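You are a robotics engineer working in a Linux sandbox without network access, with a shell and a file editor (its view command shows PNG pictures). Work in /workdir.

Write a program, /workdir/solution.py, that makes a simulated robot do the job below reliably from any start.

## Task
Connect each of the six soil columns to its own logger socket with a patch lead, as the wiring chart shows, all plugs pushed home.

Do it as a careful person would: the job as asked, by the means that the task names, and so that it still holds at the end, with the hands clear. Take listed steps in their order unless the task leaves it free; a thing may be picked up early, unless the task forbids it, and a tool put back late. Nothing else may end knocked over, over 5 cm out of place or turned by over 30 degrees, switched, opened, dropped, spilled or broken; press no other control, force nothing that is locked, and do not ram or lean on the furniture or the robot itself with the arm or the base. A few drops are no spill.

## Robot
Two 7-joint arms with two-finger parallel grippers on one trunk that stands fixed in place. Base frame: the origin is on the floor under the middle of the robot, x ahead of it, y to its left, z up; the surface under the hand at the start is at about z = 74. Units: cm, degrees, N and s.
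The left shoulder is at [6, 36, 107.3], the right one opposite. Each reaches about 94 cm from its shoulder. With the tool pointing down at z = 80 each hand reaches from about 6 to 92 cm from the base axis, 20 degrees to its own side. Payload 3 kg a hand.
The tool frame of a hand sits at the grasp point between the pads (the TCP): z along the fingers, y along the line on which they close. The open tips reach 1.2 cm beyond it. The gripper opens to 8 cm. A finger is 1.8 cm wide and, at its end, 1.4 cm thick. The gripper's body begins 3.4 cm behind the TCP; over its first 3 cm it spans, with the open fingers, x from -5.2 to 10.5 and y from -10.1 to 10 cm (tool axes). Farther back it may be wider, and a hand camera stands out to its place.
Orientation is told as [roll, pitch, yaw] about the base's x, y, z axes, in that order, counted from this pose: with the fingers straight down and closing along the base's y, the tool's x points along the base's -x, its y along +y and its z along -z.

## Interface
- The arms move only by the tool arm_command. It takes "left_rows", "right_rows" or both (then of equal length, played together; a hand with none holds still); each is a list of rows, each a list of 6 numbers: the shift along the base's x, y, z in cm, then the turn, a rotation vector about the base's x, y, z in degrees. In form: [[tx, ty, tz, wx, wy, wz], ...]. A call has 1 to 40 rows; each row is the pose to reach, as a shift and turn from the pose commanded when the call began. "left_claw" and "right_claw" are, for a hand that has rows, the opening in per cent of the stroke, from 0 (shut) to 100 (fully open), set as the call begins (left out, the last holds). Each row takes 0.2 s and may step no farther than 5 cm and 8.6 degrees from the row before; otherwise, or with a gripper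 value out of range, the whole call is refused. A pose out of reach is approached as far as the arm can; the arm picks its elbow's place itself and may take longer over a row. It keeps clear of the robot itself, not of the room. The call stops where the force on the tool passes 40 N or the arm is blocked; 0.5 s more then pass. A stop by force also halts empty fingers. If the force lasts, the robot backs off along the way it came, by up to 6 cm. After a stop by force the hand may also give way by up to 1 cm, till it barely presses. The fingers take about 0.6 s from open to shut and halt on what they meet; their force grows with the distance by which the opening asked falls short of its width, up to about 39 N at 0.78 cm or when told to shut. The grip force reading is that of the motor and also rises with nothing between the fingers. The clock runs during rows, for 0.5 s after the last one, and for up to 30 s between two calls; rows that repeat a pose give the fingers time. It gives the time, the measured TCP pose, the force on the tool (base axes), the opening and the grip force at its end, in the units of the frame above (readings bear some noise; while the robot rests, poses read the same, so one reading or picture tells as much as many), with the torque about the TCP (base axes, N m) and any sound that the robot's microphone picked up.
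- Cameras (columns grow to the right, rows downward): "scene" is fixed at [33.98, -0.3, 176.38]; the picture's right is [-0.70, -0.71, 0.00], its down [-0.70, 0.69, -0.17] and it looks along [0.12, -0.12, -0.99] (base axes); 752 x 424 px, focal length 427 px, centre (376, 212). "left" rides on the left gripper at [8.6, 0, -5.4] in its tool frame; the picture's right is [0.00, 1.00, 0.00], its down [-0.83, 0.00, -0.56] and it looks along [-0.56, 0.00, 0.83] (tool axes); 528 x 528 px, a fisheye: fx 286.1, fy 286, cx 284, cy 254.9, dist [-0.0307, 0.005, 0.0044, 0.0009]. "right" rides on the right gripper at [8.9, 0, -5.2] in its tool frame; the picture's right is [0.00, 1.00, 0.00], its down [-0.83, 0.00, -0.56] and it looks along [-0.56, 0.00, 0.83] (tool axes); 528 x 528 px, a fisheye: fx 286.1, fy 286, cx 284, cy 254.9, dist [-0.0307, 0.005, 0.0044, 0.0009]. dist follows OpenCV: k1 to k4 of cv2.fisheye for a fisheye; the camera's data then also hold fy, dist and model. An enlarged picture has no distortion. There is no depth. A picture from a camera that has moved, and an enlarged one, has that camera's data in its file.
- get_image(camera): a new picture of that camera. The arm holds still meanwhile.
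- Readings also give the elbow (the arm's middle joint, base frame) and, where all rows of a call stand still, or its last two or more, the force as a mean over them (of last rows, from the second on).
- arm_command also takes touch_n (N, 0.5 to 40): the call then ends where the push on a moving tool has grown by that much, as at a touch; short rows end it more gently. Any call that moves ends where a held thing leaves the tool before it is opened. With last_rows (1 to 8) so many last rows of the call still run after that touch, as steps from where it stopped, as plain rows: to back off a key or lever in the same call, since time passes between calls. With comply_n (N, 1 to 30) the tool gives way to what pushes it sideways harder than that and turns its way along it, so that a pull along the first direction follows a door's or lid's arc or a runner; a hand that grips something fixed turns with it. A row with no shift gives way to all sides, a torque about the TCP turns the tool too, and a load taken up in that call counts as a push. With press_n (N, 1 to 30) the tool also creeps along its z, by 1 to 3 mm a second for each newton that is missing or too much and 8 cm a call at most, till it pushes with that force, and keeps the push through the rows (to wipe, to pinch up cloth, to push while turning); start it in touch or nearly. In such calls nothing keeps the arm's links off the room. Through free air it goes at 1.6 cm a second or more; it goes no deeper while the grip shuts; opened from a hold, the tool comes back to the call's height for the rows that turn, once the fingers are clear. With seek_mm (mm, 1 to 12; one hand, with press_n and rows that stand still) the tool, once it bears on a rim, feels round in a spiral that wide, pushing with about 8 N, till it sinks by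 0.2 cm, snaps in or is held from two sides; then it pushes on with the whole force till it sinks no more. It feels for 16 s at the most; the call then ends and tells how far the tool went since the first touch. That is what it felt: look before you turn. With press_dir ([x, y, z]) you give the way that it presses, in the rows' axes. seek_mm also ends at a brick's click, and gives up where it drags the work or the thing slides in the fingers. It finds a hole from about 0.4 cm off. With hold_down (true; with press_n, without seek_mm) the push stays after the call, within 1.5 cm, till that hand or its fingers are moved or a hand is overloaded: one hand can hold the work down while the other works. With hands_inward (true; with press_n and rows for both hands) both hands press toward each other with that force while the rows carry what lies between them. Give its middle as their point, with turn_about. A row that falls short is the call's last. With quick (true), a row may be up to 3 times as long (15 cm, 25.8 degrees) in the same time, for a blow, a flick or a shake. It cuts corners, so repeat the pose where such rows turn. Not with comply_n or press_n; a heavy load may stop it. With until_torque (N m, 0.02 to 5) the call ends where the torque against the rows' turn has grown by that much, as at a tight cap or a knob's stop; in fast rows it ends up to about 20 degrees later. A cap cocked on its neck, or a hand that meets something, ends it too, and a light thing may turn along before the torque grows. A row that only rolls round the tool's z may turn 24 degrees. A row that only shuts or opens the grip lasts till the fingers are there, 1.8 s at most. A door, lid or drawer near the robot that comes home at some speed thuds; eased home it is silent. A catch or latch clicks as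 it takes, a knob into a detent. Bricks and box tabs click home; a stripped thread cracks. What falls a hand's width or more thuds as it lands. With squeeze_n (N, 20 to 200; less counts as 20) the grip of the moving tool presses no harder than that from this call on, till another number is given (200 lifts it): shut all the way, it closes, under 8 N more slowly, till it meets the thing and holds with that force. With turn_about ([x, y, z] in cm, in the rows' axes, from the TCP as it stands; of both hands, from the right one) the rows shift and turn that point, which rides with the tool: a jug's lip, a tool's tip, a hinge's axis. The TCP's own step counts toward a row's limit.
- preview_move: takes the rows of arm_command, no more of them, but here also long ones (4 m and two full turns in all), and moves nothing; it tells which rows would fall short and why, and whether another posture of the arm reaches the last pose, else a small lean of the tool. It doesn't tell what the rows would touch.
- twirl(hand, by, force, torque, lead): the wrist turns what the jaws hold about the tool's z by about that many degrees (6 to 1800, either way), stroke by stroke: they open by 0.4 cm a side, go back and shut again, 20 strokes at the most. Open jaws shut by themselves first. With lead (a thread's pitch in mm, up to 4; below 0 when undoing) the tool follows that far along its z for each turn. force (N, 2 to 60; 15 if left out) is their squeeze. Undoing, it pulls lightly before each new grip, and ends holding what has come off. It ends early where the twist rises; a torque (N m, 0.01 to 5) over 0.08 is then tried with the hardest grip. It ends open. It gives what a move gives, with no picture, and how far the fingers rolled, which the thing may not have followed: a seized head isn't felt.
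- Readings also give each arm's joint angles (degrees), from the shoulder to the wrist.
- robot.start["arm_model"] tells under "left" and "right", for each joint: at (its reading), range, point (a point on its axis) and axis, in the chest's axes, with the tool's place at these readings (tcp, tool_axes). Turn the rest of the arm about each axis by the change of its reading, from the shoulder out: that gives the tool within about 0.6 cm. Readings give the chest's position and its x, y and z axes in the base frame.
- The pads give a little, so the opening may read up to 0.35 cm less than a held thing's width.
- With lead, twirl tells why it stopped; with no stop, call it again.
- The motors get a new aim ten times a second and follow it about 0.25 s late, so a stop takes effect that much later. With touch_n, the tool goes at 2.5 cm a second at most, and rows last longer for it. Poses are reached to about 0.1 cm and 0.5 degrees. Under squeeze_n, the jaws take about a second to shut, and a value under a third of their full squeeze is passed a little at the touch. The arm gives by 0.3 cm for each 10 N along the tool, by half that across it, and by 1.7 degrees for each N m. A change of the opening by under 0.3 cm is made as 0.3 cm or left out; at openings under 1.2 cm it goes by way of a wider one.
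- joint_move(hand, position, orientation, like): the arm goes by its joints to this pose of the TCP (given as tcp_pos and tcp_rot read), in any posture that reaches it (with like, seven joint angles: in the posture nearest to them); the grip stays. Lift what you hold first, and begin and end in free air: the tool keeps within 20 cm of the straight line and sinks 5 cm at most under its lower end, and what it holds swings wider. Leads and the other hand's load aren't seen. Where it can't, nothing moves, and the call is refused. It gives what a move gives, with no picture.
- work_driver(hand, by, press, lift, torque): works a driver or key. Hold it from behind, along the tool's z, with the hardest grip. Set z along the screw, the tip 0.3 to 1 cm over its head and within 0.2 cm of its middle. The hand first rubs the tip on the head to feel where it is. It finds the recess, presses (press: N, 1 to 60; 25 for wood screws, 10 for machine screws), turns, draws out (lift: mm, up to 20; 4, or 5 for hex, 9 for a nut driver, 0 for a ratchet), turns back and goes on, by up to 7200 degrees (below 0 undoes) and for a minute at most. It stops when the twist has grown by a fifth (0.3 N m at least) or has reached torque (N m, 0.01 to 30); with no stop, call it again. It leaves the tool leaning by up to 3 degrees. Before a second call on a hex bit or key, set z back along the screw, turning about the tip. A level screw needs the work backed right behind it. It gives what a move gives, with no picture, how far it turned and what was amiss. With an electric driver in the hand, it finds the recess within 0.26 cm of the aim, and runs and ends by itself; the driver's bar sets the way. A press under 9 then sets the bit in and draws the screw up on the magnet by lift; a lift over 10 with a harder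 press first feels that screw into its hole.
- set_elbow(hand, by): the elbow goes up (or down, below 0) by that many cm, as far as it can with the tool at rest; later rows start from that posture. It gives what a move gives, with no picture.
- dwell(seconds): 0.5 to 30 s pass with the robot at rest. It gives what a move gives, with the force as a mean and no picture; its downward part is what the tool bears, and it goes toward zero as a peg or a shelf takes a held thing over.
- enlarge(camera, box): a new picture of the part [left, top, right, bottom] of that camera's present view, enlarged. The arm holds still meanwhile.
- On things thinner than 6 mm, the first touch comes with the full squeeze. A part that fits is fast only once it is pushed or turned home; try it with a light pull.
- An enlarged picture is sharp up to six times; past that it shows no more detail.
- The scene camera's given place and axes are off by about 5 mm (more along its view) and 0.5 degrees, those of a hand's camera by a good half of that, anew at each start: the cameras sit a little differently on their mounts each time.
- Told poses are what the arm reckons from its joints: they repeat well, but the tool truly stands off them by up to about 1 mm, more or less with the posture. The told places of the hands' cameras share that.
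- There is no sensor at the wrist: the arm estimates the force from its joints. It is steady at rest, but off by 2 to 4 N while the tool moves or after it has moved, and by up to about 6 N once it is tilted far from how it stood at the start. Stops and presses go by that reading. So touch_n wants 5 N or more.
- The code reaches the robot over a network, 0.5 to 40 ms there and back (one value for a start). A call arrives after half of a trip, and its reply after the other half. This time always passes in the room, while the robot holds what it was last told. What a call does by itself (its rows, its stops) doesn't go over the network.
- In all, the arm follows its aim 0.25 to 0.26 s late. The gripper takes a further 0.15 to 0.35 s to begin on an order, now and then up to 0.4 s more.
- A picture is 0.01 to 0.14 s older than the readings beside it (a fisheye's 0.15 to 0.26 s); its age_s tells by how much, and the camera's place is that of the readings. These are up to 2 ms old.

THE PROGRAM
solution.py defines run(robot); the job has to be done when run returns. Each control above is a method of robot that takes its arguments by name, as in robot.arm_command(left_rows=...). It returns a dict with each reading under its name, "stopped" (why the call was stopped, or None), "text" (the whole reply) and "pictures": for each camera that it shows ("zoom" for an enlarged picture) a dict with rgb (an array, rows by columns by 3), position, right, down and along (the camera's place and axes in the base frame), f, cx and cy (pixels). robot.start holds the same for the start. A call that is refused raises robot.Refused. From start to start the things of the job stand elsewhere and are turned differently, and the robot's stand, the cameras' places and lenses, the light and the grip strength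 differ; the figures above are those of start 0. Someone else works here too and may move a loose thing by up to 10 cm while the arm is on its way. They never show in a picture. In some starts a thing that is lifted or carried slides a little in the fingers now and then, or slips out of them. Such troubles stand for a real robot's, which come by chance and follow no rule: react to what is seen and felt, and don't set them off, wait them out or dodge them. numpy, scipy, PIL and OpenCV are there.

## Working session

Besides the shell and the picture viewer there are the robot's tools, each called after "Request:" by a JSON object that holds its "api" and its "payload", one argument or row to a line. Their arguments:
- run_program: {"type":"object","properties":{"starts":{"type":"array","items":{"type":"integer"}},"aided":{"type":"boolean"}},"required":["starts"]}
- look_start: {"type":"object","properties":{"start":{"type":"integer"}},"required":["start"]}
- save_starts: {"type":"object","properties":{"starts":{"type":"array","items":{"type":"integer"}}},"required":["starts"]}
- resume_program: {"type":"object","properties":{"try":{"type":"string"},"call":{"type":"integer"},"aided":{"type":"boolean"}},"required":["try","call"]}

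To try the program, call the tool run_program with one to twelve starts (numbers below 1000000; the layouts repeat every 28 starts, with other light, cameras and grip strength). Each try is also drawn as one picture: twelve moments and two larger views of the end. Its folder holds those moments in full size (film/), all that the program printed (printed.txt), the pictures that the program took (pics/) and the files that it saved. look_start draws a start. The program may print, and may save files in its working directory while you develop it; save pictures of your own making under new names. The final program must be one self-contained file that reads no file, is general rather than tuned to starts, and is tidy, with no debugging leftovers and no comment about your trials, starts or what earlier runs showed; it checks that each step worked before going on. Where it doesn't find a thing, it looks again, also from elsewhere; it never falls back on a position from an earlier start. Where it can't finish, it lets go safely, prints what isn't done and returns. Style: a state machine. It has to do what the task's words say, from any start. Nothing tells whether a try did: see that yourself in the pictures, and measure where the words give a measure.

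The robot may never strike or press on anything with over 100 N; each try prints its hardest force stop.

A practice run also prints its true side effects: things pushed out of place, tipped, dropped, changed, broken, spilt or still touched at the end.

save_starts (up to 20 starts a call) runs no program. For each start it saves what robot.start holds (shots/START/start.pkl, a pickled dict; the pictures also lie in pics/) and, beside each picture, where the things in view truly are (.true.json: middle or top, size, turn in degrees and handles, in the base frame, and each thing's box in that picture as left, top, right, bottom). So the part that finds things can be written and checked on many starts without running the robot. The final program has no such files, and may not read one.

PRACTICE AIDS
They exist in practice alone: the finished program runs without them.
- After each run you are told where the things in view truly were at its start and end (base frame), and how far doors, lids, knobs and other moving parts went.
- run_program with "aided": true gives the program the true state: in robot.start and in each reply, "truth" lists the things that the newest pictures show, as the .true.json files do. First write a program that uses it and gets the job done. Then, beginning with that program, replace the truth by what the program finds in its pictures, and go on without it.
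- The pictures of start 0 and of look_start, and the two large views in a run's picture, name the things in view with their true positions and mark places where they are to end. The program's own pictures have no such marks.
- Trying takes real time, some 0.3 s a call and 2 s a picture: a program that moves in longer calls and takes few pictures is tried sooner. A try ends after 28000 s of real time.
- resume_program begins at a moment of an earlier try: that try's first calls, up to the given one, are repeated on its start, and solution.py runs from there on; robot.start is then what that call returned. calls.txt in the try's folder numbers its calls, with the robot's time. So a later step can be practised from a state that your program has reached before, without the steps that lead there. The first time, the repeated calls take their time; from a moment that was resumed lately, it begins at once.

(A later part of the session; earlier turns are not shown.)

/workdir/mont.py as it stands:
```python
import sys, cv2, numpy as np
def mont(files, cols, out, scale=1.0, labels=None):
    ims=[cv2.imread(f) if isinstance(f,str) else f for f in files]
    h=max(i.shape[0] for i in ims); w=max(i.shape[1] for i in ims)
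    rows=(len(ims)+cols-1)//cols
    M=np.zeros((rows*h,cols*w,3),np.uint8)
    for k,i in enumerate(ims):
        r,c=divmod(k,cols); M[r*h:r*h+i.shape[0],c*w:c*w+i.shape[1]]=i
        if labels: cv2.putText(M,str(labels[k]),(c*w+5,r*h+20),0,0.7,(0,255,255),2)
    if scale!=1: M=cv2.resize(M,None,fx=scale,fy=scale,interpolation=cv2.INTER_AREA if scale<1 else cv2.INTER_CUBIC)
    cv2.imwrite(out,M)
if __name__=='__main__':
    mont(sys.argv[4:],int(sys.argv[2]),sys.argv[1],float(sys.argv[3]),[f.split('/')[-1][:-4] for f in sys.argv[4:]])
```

View /workdir/v/a.png

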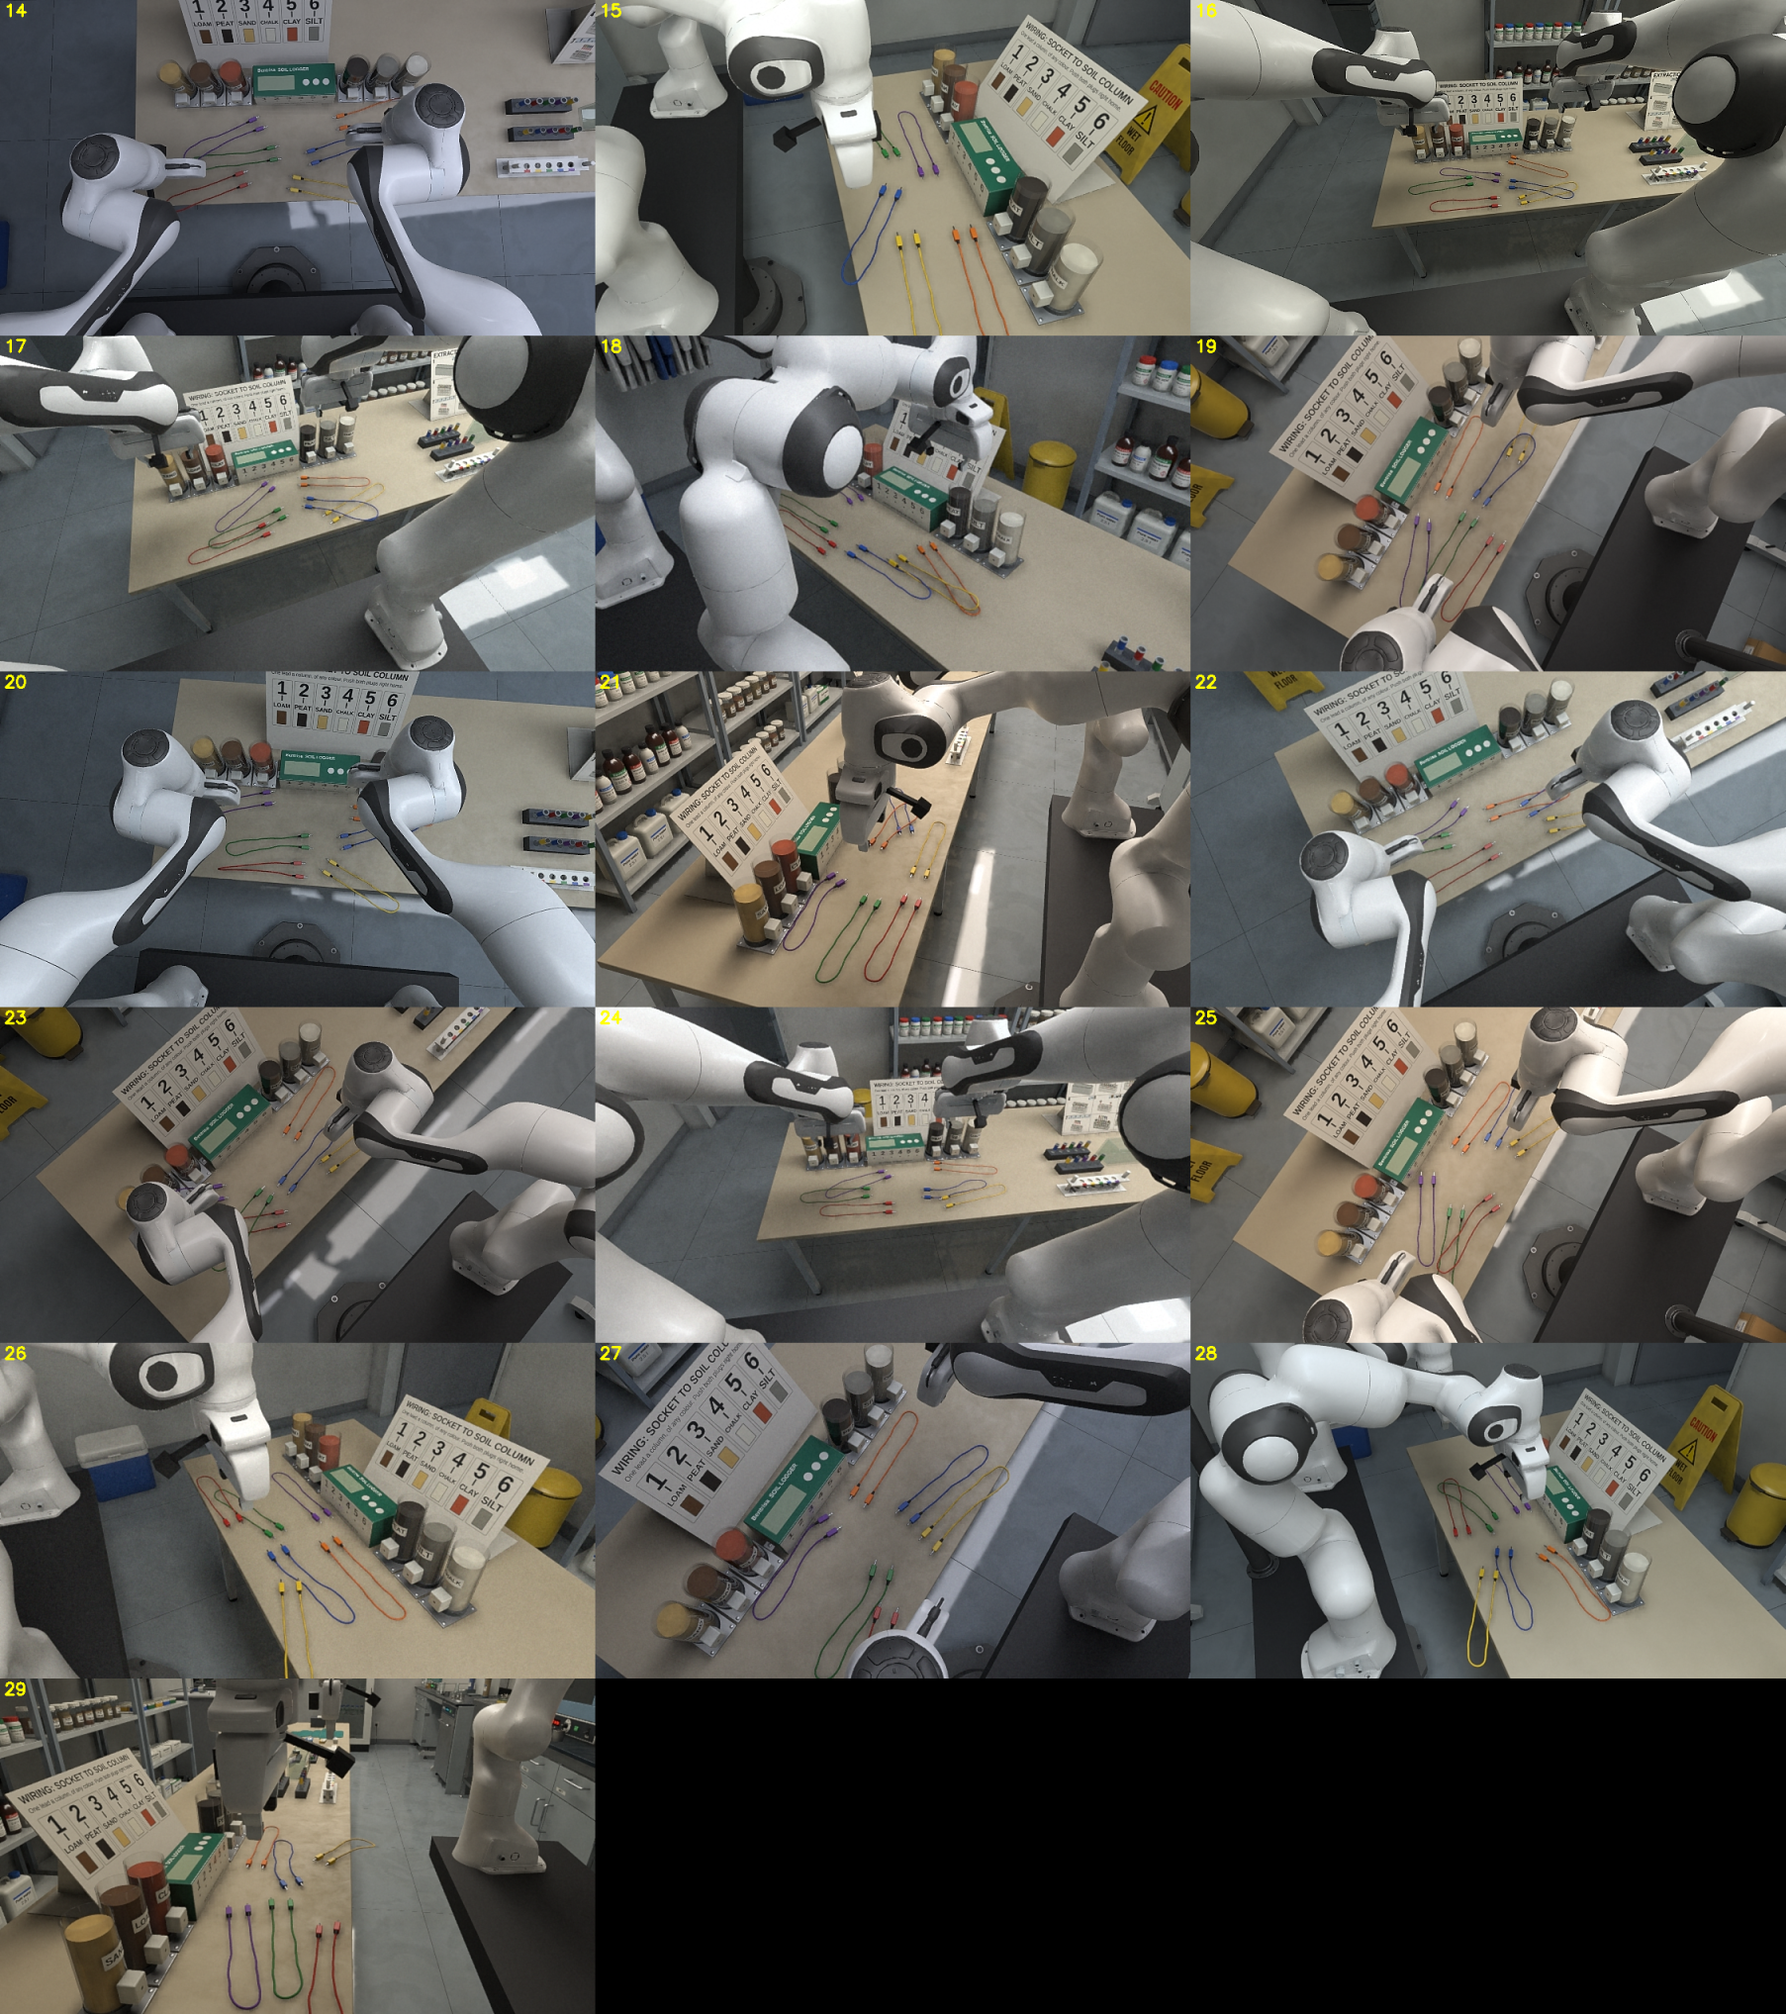

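View /workdir/v/b.png

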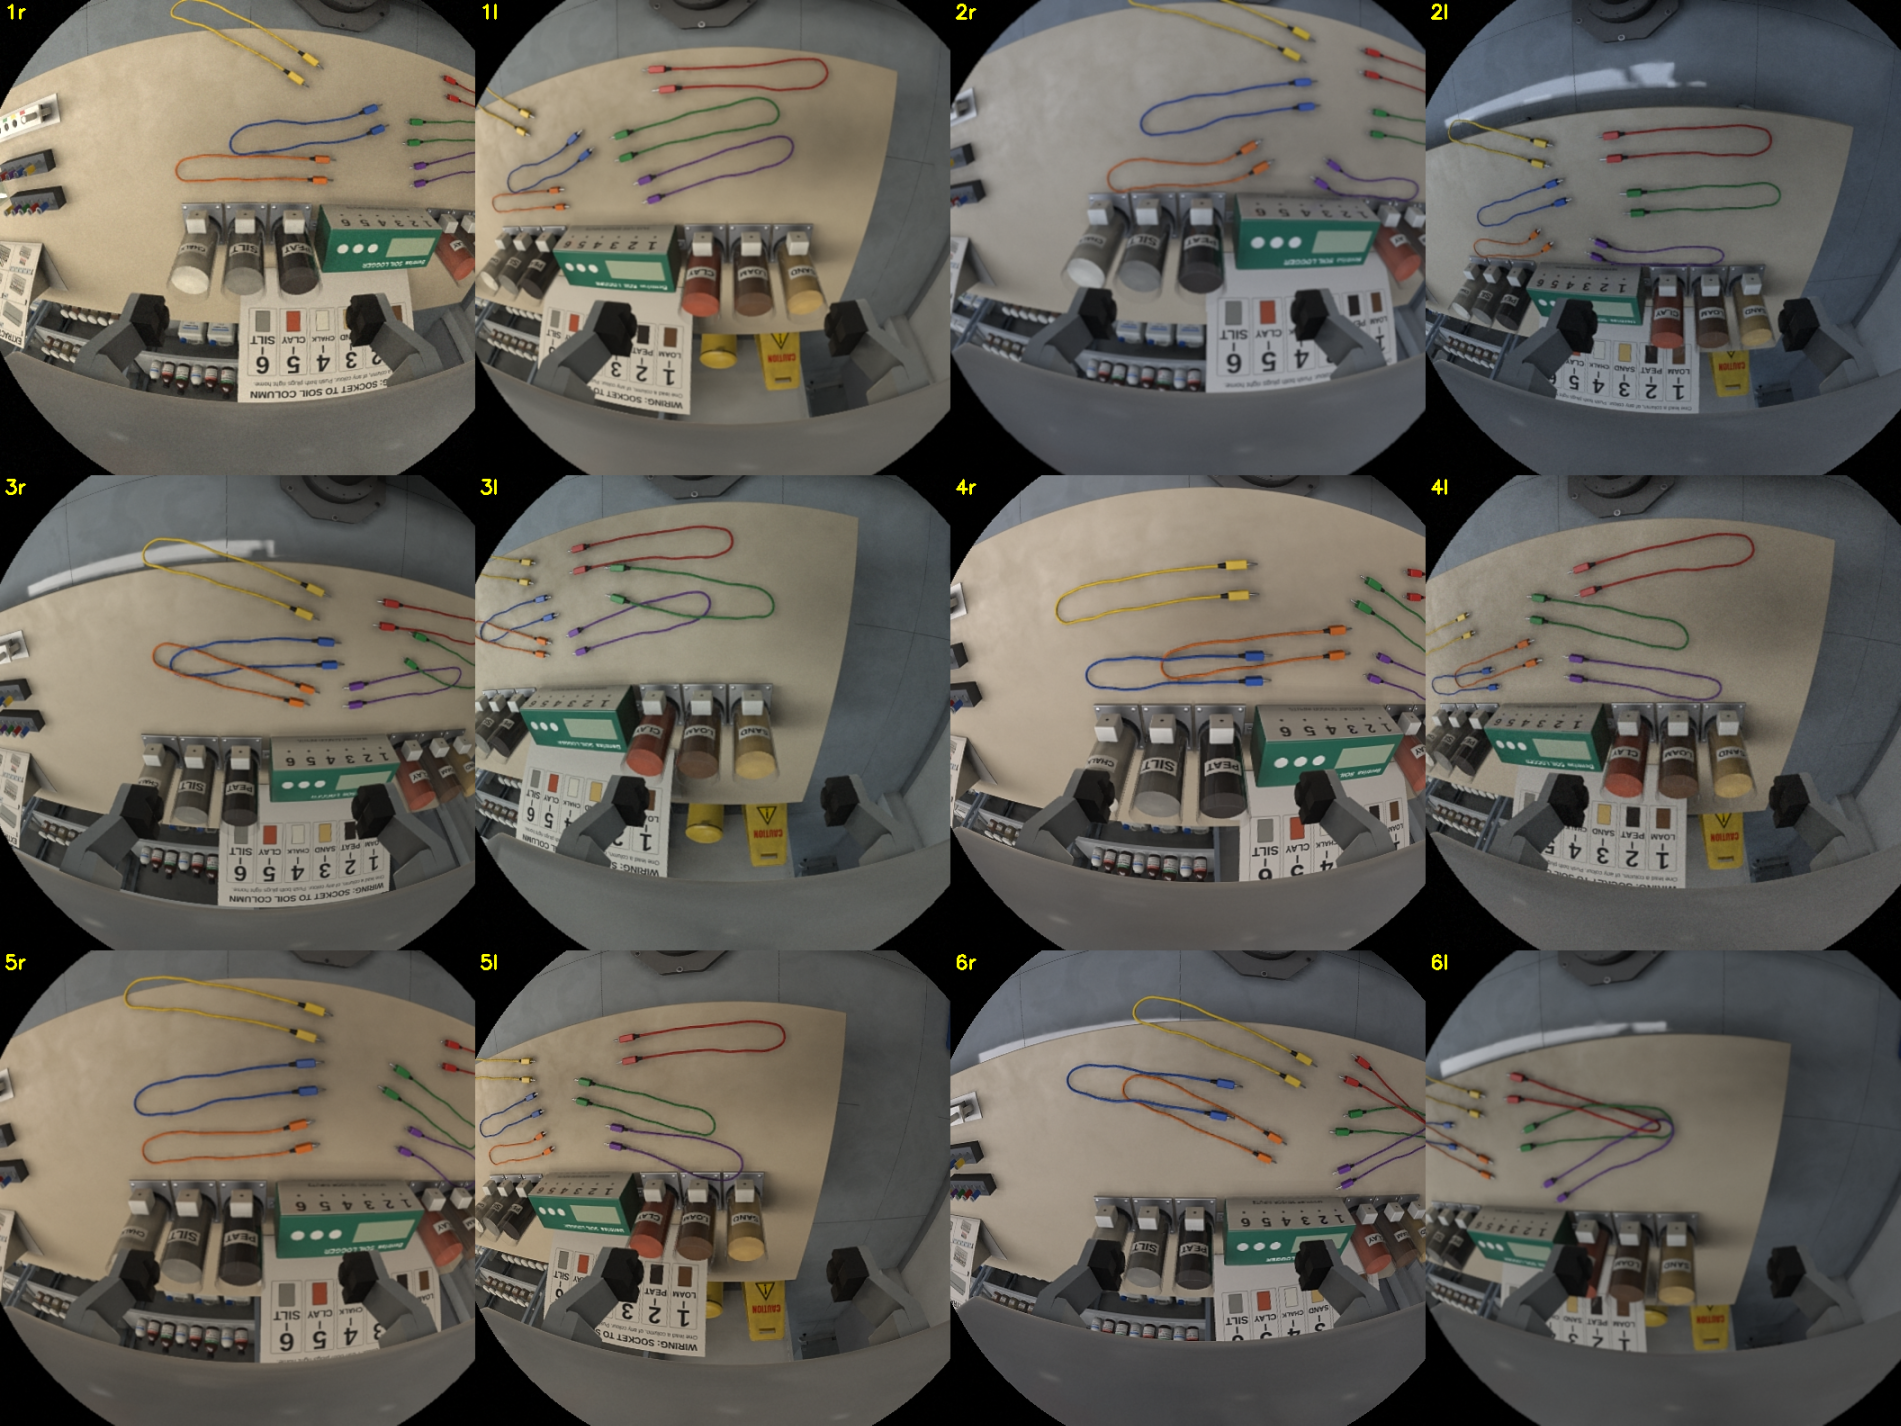

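```bash
cd /workdir; cat > lib0.py <<'E'
import numpy as np, cv2, pickle
from scipy.spatial.transform import Rotation as Rot
R0=np.diag([-1.,1.,-1.])
def rpy(r,p,y): return Rot.from_euler('xyz',[r,p,y],degrees=True).as_matrix()@R0
class Cam:
    def __init__(s,p):
        s.pos=np.array(p['position'],float); M=np.array([p['right'],p['down'],p['along']],float).T
        u,_,vt=np.linalg.svd(M); s.R=u@vt
        s.f=p['f']; s.fy=p.get('fy',p['f']); s.cx=p['cx']; s.cy=p['cy']; s.k=np.array(p['dist']) if p.get('model')=='fisheye' else None
        s.rgb=p.get('rgb')
    def proj(s,P):
        Q=(np.asarray(P,float)-s.pos)@s.R
        if s.k is None: return np.stack([s.cx+s.f*Q[...,0]/Q[...,2],s.cy+s.fy*Q[...,1]/Q[...,2]],-1)
        r=np.hypot(Q[...,0],Q[...,1])+1e-12; t=np.arctan2(r,Q[...,2]); t2=t*t
        d=t*(1+t2*(s.k[0]+t2*(s.k[1]+t2*(s.k[2]+t2*s.k[3]))))
        return np.stack([s.cx+s.f*d*Q[...,0]/r,s.cy+s.fy*d*Q[...,1]/r],-1)
    def ray(s,uv):
        uv=np.asarray(uv,float); x=(uv[...,0]-s.cx)/s.f; y=(uv[...,1]-s.cy)/s.fy
        if s.k is None: v=np.stack([x,y,np.ones_like(x)],-1)
        else:
            d=np.hypot(x,y)+1e-12; t=d.copy()
            for _ in range(8):
                t2=t*t; t=d/(1+t2*(s.k[0]+t2*(s.k[1]+t2*(s.k[2]+t2*s.k[3]))))
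            v=np.stack([np.sin(t)*x/d,np.sin(t)*y/d,np.cos(t)],-1)
        v=v/np.linalg.norm(v,axis=-1,keepdims=True)
        return v@s.R.T
    def hit(s,uv,z):
        d=s.ray(uv); return s.pos+d*((z-s.pos[2])/d[...,2])[...,None]
def warp(c,o,ex,ey,w,h,res):
    a,b=np.meshgrid(np.arange(int(w/res))*res,np.arange(int(h/res))*res)
    P=np.array(o)+a[...,None]*np.array(ex)+b[...,None]*np.array(ey)
    uv=c.proj(P).astype(np.float32)
    return cv2.remap(c.rgb,uv[...,0],uv[...,1],cv2.INTER_LINEAR)
E
python3 - <<'E'
import sys; sys.path.insert(0,'/workdir')
from lib0 import *
s=pickle.load(open('/workdir/shots/0/start.pkl','rb'))
ims=[]
for n in ('left','right'):
    c=Cam(s['pictures'][n])
    im=warp(c,[95,35,74],[0,-1,0],[-1,0,0],100,65,0.1)[...,::-1].copy()
    for y in range(-60,36,10): cv2.putText(im,str(y),(int((35-y)*10),12),0,0.4,(0,255,255)); cv2.line(im,(int((35-y)*10),0),(int((35-y)*10),650),(0,255,255))
    for x in range(30,96,10): cv2.putText(im,str(x),(0,int((95-x)*10)),0,0.4,(0,255,255)); cv2.line(im,(0,int((95-x)*10)),(1000,int((95-x)*10)),(0,255,255))
    ims.append(im)
cv2.imwrite('/workdir/v/a.png',np.vstack(ims))
E
```

```text
(no output)
```

View /workdir/v/a.png

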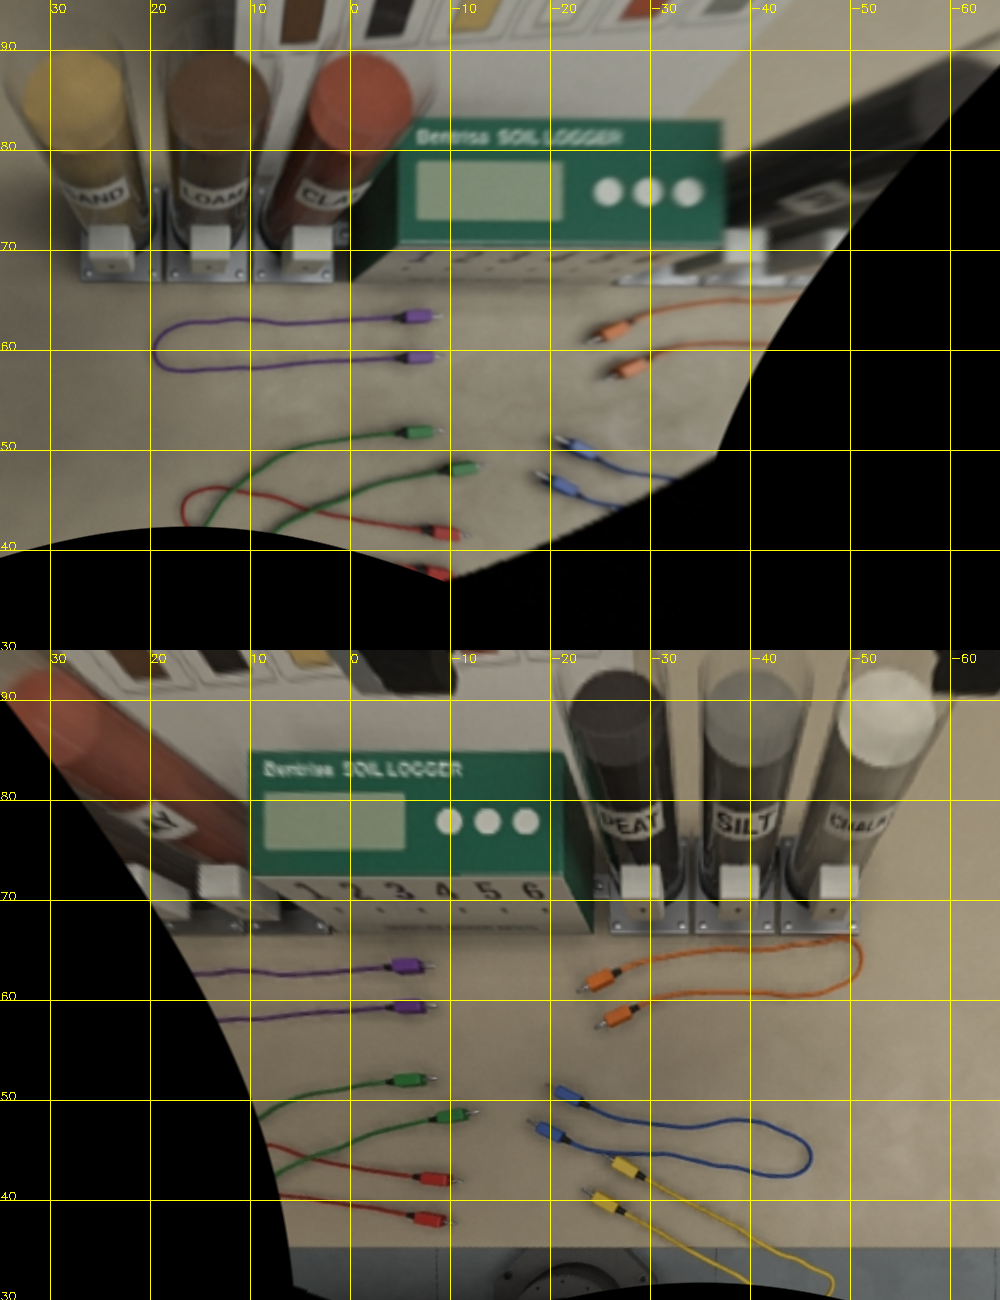

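```bash
cd /workdir; cat > mv0.py <<'E'
class Hand:
    def __init__(s,robot,name):
        s.r=robot; s.n=name; s.read(robot.start); s.p=s.mp.copy(); s.R=s.mR.copy()
    def read(s,o):
        s.o=o; s.mp=np.array(o[s.n+'_tcp_pos']); s.mR=rpy(*o[s.n+'_tcp_rot'])
    def go(s,p,R=None,step=4.0,astep=8.0,claw=None,hold=0,**kw):
        R=s.R if R is None else R
        d=np.array(p,float)-s.p; w=Rot.from_matrix(R@s.R.T).as_rotvec(degrees=True)
        n=max(1,int(np.ceil(max(np.linalg.norm(d)/step,np.linalg.norm(w)/astep))))
        rows=[list(np.r_[d,w]*(i+1)/n) for i in range(n)]; rows+=[rows[-1]]*hold
        a={s.n+'_rows':rows}
        if claw is not None: a[s.n+'_claw']=claw
        o=s.r.arm_command(**a,**kw); s.read(o)
        if o['stopped'] or 'press_n' in kw: s.p=s.mp.copy(); s.R=s.mR.copy()
        else: s.p=np.array(p,float); s.R=R
        print('go',s.n,np.round(p,2),kw,'\n',o['text'],list(o.get('pictures',{})))
        return o
E
cat lib0.py mv0.py > solution.py; cat >> solution.py <<'E'
def run(robot):
    L=Hand(robot,'left'); R=Hand(robot,'right'); S={}
    def pic(tag,h,box=None):
        o=robot.get_image(camera=h.n) if box is None else robot.enlarge(camera=h.n,box=box)
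        print(tag,o['text'],list(o['pictures']))
        S[tag]=dict(list(o['pictures'].values())[0],tcp=h.mp,rot=h.mR)
    R.go([52,-12,92],rpy(0,-20,0)); pic('a',R); pic('az',R,[100,60,460,420])
    R.go([58,-12,84],rpy(0,-20,0)); pic('b',R); pic('bz',R,[184,120,384,320])
    R.go([58,-38,84],rpy(0,-20,0)); pic('c',R); pic('cz',R,[184,120,384,320])
    R.go([50,-38,100],rpy(0,-30,0)); pic('d',R)
    L.go([59.7,-6.3,90],rpy(0,0,-90)); pic('e',L)
    L.go([59.7,-6.3,79],claw=40); pic('f',L); pic('fz',L,[184,200,384,400])
    L.go([59.7,-6.3,75.4],step=1); 
    L.go([59.7,-6.3,75.4],claw=0,hold=5); pic('g',L);pic('gz',L,[224,300,344,420])
    L.go([59.7,-6.3,84]); pic('h',L);pic('hz',L,[224,300,344,420])
    L.go([59.7,-6.3,84],rpy(0,0,0)); pic('i',L);pic('iz',L,[224,300,344,420])
    R.go([57,-24,88],rpy(0,0,90)); pic('j',R); pic('jz',R,[184,200,384,400])
    pickle.dump(S,open('S.pkl','wb'))
E
```

```text
(no output)
```

Request:
{"api": "run_program", "payload": {
  "starts": [0]
}}

```text
start 0: the program ran to its end; ended at 22 s after 29 calls; force stops 3, the hardest at 50 N; side effects: none; picture: runs/004_start0/film.png
truly, at the start (base frame, cm): red patch lead middle [42.8, 5.7, 74.3]; red jack plug middle [38.5, -8.5, 74.6], turned 82.0 degrees; red jack plug middle [42.5, -9.1, 74.6], turned -121.0 degrees; yellow patch lead middle [34.9, -39.2, 73.4]; yellow jack plug middle [40.4, -25.5, 74.6], turned -68.0 degrees; yellow jack plug middle [43.9, -27.5, 74.6], turned -46.0 degrees; green patch lead middle [46.3, 5.1, 74.5]; green jack plug middle [48.9, -10.7, 74.6], turned 157.0 degrees; green jack plug middle [52.4, -6.5, 74.6], turned 2.0 degrees; blue patch lead middle [46.1, -35.1, 74.3]; blue jack plug middle [47.3, -20.1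, 74.6], turned 107.0 degrees; blue jack plug middle [50.9, -21.9, 74.6], turned 18.0 degrees; purple patch lead middle [61.0, 8.2, 74.3]; purple jack plug middle [59.7, -6.5, 74.6], turned 124.0 degrees; purple jack plug middle [63.7, -6.3, 74.6], turned 68.0 degrees; orange patch lead middle [63.5, -40.0, 74.3]
truly, at the end (base frame, cm): red patch lead middle [42.8, 5.7, 74.3]; red jack plug middle [38.5, -8.5, 74.6], turned 82.0 degrees; red jack plug middle [42.5, -9.1, 74.6], turned -121.0 degrees; yellow patch lead middle [34.9, -39.2, 73.4]; yellow jack plug middle [40.4, -25.5, 74.6], turned -68.0 degrees; yellow jack plug middle [43.9, -27.5, 74.6], turned -46.0 degrees; green patch lead middle [46.3, 5.1, 74.5]; green jack plug middle [48.9, -10.7, 74.6], turned 157.0 degrees; green jack plug middle [52.4, -6.5, 74.6], turned 2.0 degrees; blue patch lead middle [46.1, -35.1, 74.3]; blue jack plug middle [47.3, -20.1, 74.6], turned 107.0 degrees; blue jack plug middle [50.9, -21.9, 74.6], turned 18.0 degrees; purple patch lead middle [61.0, 8.2, 74.3]; purple jack plug middle [59.7, -6.5, 74.6], turned 124.0 degrees; purple jack plug middle [63.7, -6.3, 74.6], turned 68.0 degrees; orange patch lead middle [63.5, -40.0, 74.3]
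left_finger_gap: 1.4
left_finger_force: 0.1
left_joint angles: [24.7, 38.6, 15.1, 101.9, -24.0, 34.5, -33.7]
left_elbow: [28.71, 23.22, 127.0]
right_tcp_pos: [49.98, -37.97, 99.99]
right_tcp_rot: [0.0, -30.0, 0.1]
right_ft_force: [1.0, 0.0, 0.7]
right_ft_torque: [0.07, -0.02, -0.09]
right_finger_gap: 8.0
right_finger_force: 0.1
right_joint angles: [-16.2, -20.4, 20.2, 162.4, 34.1, 8.2, -27.9]
right_elbow: [3.23, -32.2, 139.61]
left joints allow a turn about the tool's z of: [190.0, -200.0]
chest position: [0.0, 0.02, 107.3]
chest axes: [[1.0, 0.0, 0.0001], [0.0, 1.0, -0.0001], [-0.0001, 0.0001, 1.0]]
stops so far: 3, the hardest at 50 N []
h taken ['left']
hz 3.59 times; it has an f, cx and cy of its own ['zoom']
go left [59.7 -6.3 84. ] {} 
 t: 18.7
left_tcp_pos: [59.62, -6.26, 84.09]
left_tcp_rot: [-1.3, -0.1, 0.0]
left_ft_force: [-1.0, -1.6, -0.9]
left_ft_torque: [0.31, -0.19, 0.04]
left_finger_gap: 1.4
left_finger_force: 0.0
left_joint angles: [35.3, 39.6, 3.1, 96.3, -1.5, 43.3, 38.8]
left_elbow: [27.31, 20.3, 126.4]
right_tcp_pos: [49.98, -37.99, 99.99]
right_tcp_rot: [-0.1, -30.0, 0.0]
right_ft_force: [0.6, -0.6, 0.1]
right_ft_torque: [0.1, -0.06, -0.04]
right_finger_gap: 8.0
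right_finger_force: 0.0
right_joint angles: [-16.2, -20.4, 20.2, 162.5, 34.1, 8.1, -27.9]
right_elbow: [3.23, -32.2, 139.61]
left joints allow a turn about the tool's z of: [280.0, -110.0]
chest position: [0.0, 0.01, 107.3]
chest axes: [[1.0, 0.0, 0.0001], [0.0, 1.0, 0.0], [-0.0001, 0.0, 1.0]]
stops so far: 3, the hardest at 50 N []
i taken ['left']
iz 3.59 times; it has an f, cx and cy of its own ['zoom']
go right [ 57 -24  88] {} 
 t: 21.6
left_tcp_pos: [59.63, -6.28, 84.06]
left_tcp_rot: [-1.3, -0.2, -0.2]
left_ft_force: [0.2, -1.0, -1.0]
left_ft_torque: [0.18, -0.06, 0.02]
left_finger_gap: 1.4
left_finger_force: 0.1
left_joint angles: [35.3, 39.6, 3.1, 96.2, -1.5, 43.3, 38.6]
left_elbow: [27.39, 20.29, 126.4]
right_tcp_pos: [56.97, -23.95, 87.95]
right_tcp_rot: [-0.1, 0.1, 90.3]
right_ft_force: [-0.3, -0.9, 0.5]
right_ft_torque: [0.19, -0.2, 0.13]
right_finger_gap: 8.0
right_finger_force: 0.1
right_joint angles: [-5.8, 14.4, 18.7, 132.7, -8.5, 33.8, -70.9]
right_elbow: [21.61, -34.91, 135.99]
right joints allow a turn about the tool's z of: [200.0, -170.0]
chest position: [0.0, 0.01, 107.3]
chest axes: [[1.0, 0.0, 0.0001], [0.0, 1.0, 0.0], [-0.0001, 0.0, 1.0]]
stops so far: 3, the hardest at 50 N []
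j taken ['right']
jz 2.26 times; it has an f, cx and cy of its own ['zoom']
```

```bash
cd /workdir; ls runs/004_start0 runs/004_start0/pics; cat runs/004_start0/calls.txt | cut -c1-200; grep -E "^go|stop|left_tcp_pos|left_finger|left_ft_force" runs/004_start0/printed.txt | head -120
```

```text
runs/004_start0:
S.pkl
calls.txt
film
film.png
pics
printed.txt
solution.py

runs/004_start0/pics:
000_left.json
000_left.png
000_right.json
000_right.png
000_scene.json
000_scene.png
002_right.json
002_right.png
003_zoom.json
003_zoom.png
005_right.json
005_right.png
006_zoom.json
006_zoom.png
009_right.json
009_right.png
010_zoom.json
010_zoom.png
012_right.json
012_right.png
015_left.json
015_left.png
017_left.json
017_left.png
018_zoom.json
018_zoom.png
021_left.json
021_left.png
022_zoom.json
022_zoom.png
024_left.json
024_left.png
025_zoom.json
025_zoom.png
028_left.json
028_left.png
029_zoom.json
029_zoom.png
031_right.json
031_right.png
032_zoom.json
032_zoom.png
1 2.4 s arm_command
2 2.4 s get_image
3 2.4 s enlarge
4 3.5 s arm_command
5 3.5 s get_image
6 3.5 s enlarge
7 5.4 s arm_command
8 5.4 s get_image
9 5.4 s enlarge
10 8.0 s arm_command
11 8.0 s get_image
12 10.9 s arm_command
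13 10.9 s get_image
14 12.3 s arm_command
15 12.3 s get_image
16 12.3 s enlarge
17 13.7 s arm_command
18 14.7 s arm_command
19 14.7 s get_image
20 14.7 s enlarge
21 15.8 s arm_command
22 15.8 s get_image
23 15.8 s enlarge
24 18.7 s arm_command
25 18.7 s get_image
26 18.7 s enlarge
27 21.6 s arm_command
28 21.6 s get_image
29 21.7 s enlarge
go right [ 52 -12  92] {} 
left_tcp_pos: [63.08, 16.09, 105.65]
left_ft_force: [0.0, -1.2, -1.0]
left_finger_gap: 8.0
left_finger_force: 0.1
go right [ 58 -12  84] {} 
left_tcp_pos: [63.06, 16.07, 105.67]
left_ft_force: [-0.2, -1.5, -0.1]
left_finger_gap: 8.0
left_finger_force: 0.0
go right [ 58 -38  84] {} 
left_tcp_pos: [63.07, 16.09, 105.66]
left_ft_force: [-0.8, -0.9, -0.9]
left_finger_gap: 8.0
left_finger_force: 0.0
go right [ 50 -38 100] {} 
left_tcp_pos: [63.11, 16.07, 105.62]
left_ft_force: [-0.6, -0.7, -0.6]
left_finger_gap: 8.0
left_finger_force: 0.0
go left [59.7 -6.3 90. ] {} 
left_tcp_pos: [59.7, -6.33, 90.0]
left_ft_force: [-0.4, 0.8, -0.5]
left_finger_gap: 8.0
left_finger_force: 0.1
go left [59.7 -6.3 79. ] {} 
left_tcp_pos: [59.57, -6.31, 79.52]
left_ft_force: [0.7, -2.0, -0.7]
left_finger_gap: 3.25
left_finger_force: 0.1
stops so far: 1, the hardest at 40 N
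stopped in row 3 (left hand): the force on the tool passed its limit at 40 N (the readings are from after the stop); the commanded pose is now the measured one []
go left [59.7 -6.3 75.4] {} 
left_tcp_pos: [60.16, -6.59, 78.76]
left_ft_force: [-1.1, -2.5, -0.5]
left_finger_gap: 3.25
left_finger_force: 0.1
stops so far: 2, the hardest at 50 N
stopped in row 5 (left hand): the force on the tool passed its limit at 50 N (the readings are from after the stop); the commanded pose is now the measured one []
go left [59.7 -6.3 75.4] {} 
left_tcp_pos: [60.56, -6.69, 78.36]
left_ft_force: [-0.2, -1.6, 1.7]
left_finger_gap: 1.36
left_finger_force: 2.9
stops so far: 3, the hardest at 50 N
stopped in row 3 (left hand): the force on the tool passed its limit at 44 N (the readings are from after the stop); the commanded pose is now the measured one []
go left [59.7 -6.3 84. ] {} 
left_tcp_pos: [59.6, -6.23, 84.0]
left_ft_force: [-0.1, -0.8, -0.8]
left_finger_gap: 1.4
left_finger_force: 0.1
stops so far: 3, the hardest at 50 N []
go left [59.7 -6.3 84. ] {} 
left_tcp_pos: [59.62, -6.26, 84.09]
left_ft_force: [-1.0, -1.6, -0.9]
left_finger_gap: 1.4
left_finger_force: 0.0
stops so far: 3, the hardest at 50 N []
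go right [ 57 -24  88] {} 
left_tcp_pos: [59.63, -6.28, 84.06]
left_ft_force: [0.2, -1.0, -1.0]
left_finger_gap: 1.4
left_finger_force: 0.1
stops so far: 3, the hardest at 50 N []
```

View /workdir/runs/004_start0/film.png

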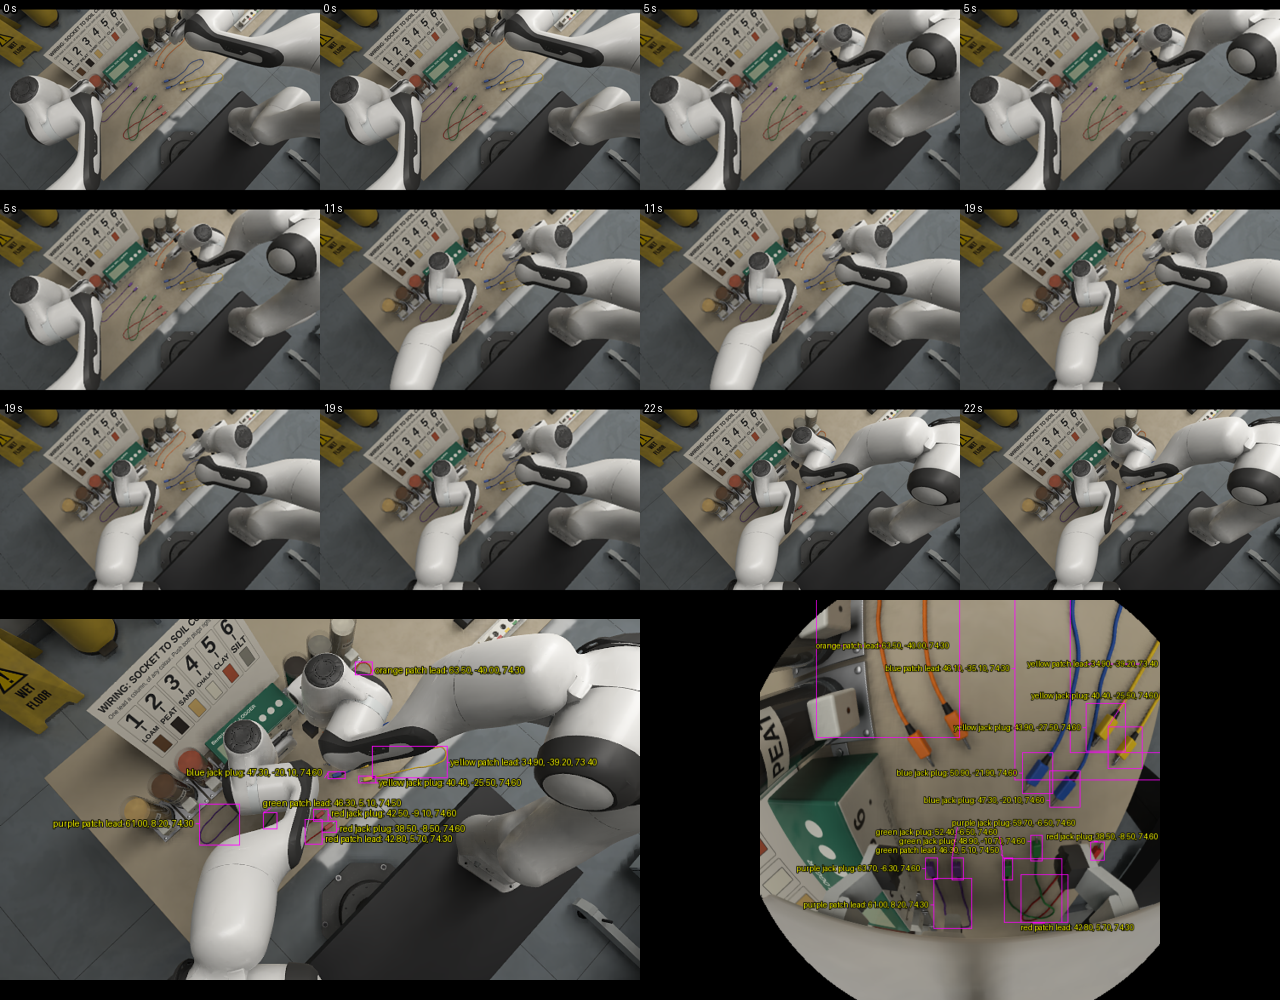

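```bash
cd /workdir/runs/004_start0/pics; python3 -c "
import cv2,glob
for f in sorted(glob.glob('*.png')): print(f,cv2.imread(f).shape)"; cat 006_zoom.json; cd /workdir; P=runs/004_start0/pics; python3 mont.py v/a.png 3 1 $P/002_right.png $P/005_right.png $P/009_right.png $P/012_right.png $P/015_left.png $P/021_left.png;  python3 mont.py v/b.png 2 1 $P/003_zoom.png $P/006_zoom.png $P/010_zoom.png $P/018_zoom.png 
```

```text
000_left.png (528, 528, 3)
000_right.png (528, 528, 3)
000_scene.png (424, 752, 3)
002_right.png (528, 528, 3)
003_zoom.png (528, 528, 3)
005_right.png (528, 528, 3)
006_zoom.png (528, 528, 3)
009_right.png (528, 528, 3)
010_zoom.png (528, 528, 3)
012_right.png (528, 528, 3)
015_left.png (528, 528, 3)
017_left.png (528, 528, 3)
018_zoom.png (528, 528, 3)
021_left.png (528, 528, 3)
022_zoom.png (528, 528, 3)
024_left.png (528, 528, 3)
025_zoom.png (528, 528, 3)
028_left.png (528, 528, 3)
029_zoom.png (528, 528, 3)
031_right.png (528, 528, 3)
032_zoom.png (528, 528, 3)
{"position": [47.86, -11.92, 85.91], "right": [-0.0, 1.0, 0.0001], "down": [0.5882, -0.0001, 0.8087], "along": [0.8087, 0.0001, -0.5882], "f": 658.1, "cx": 263.8, "cy": 362.0, "age_s": 0.175}
```

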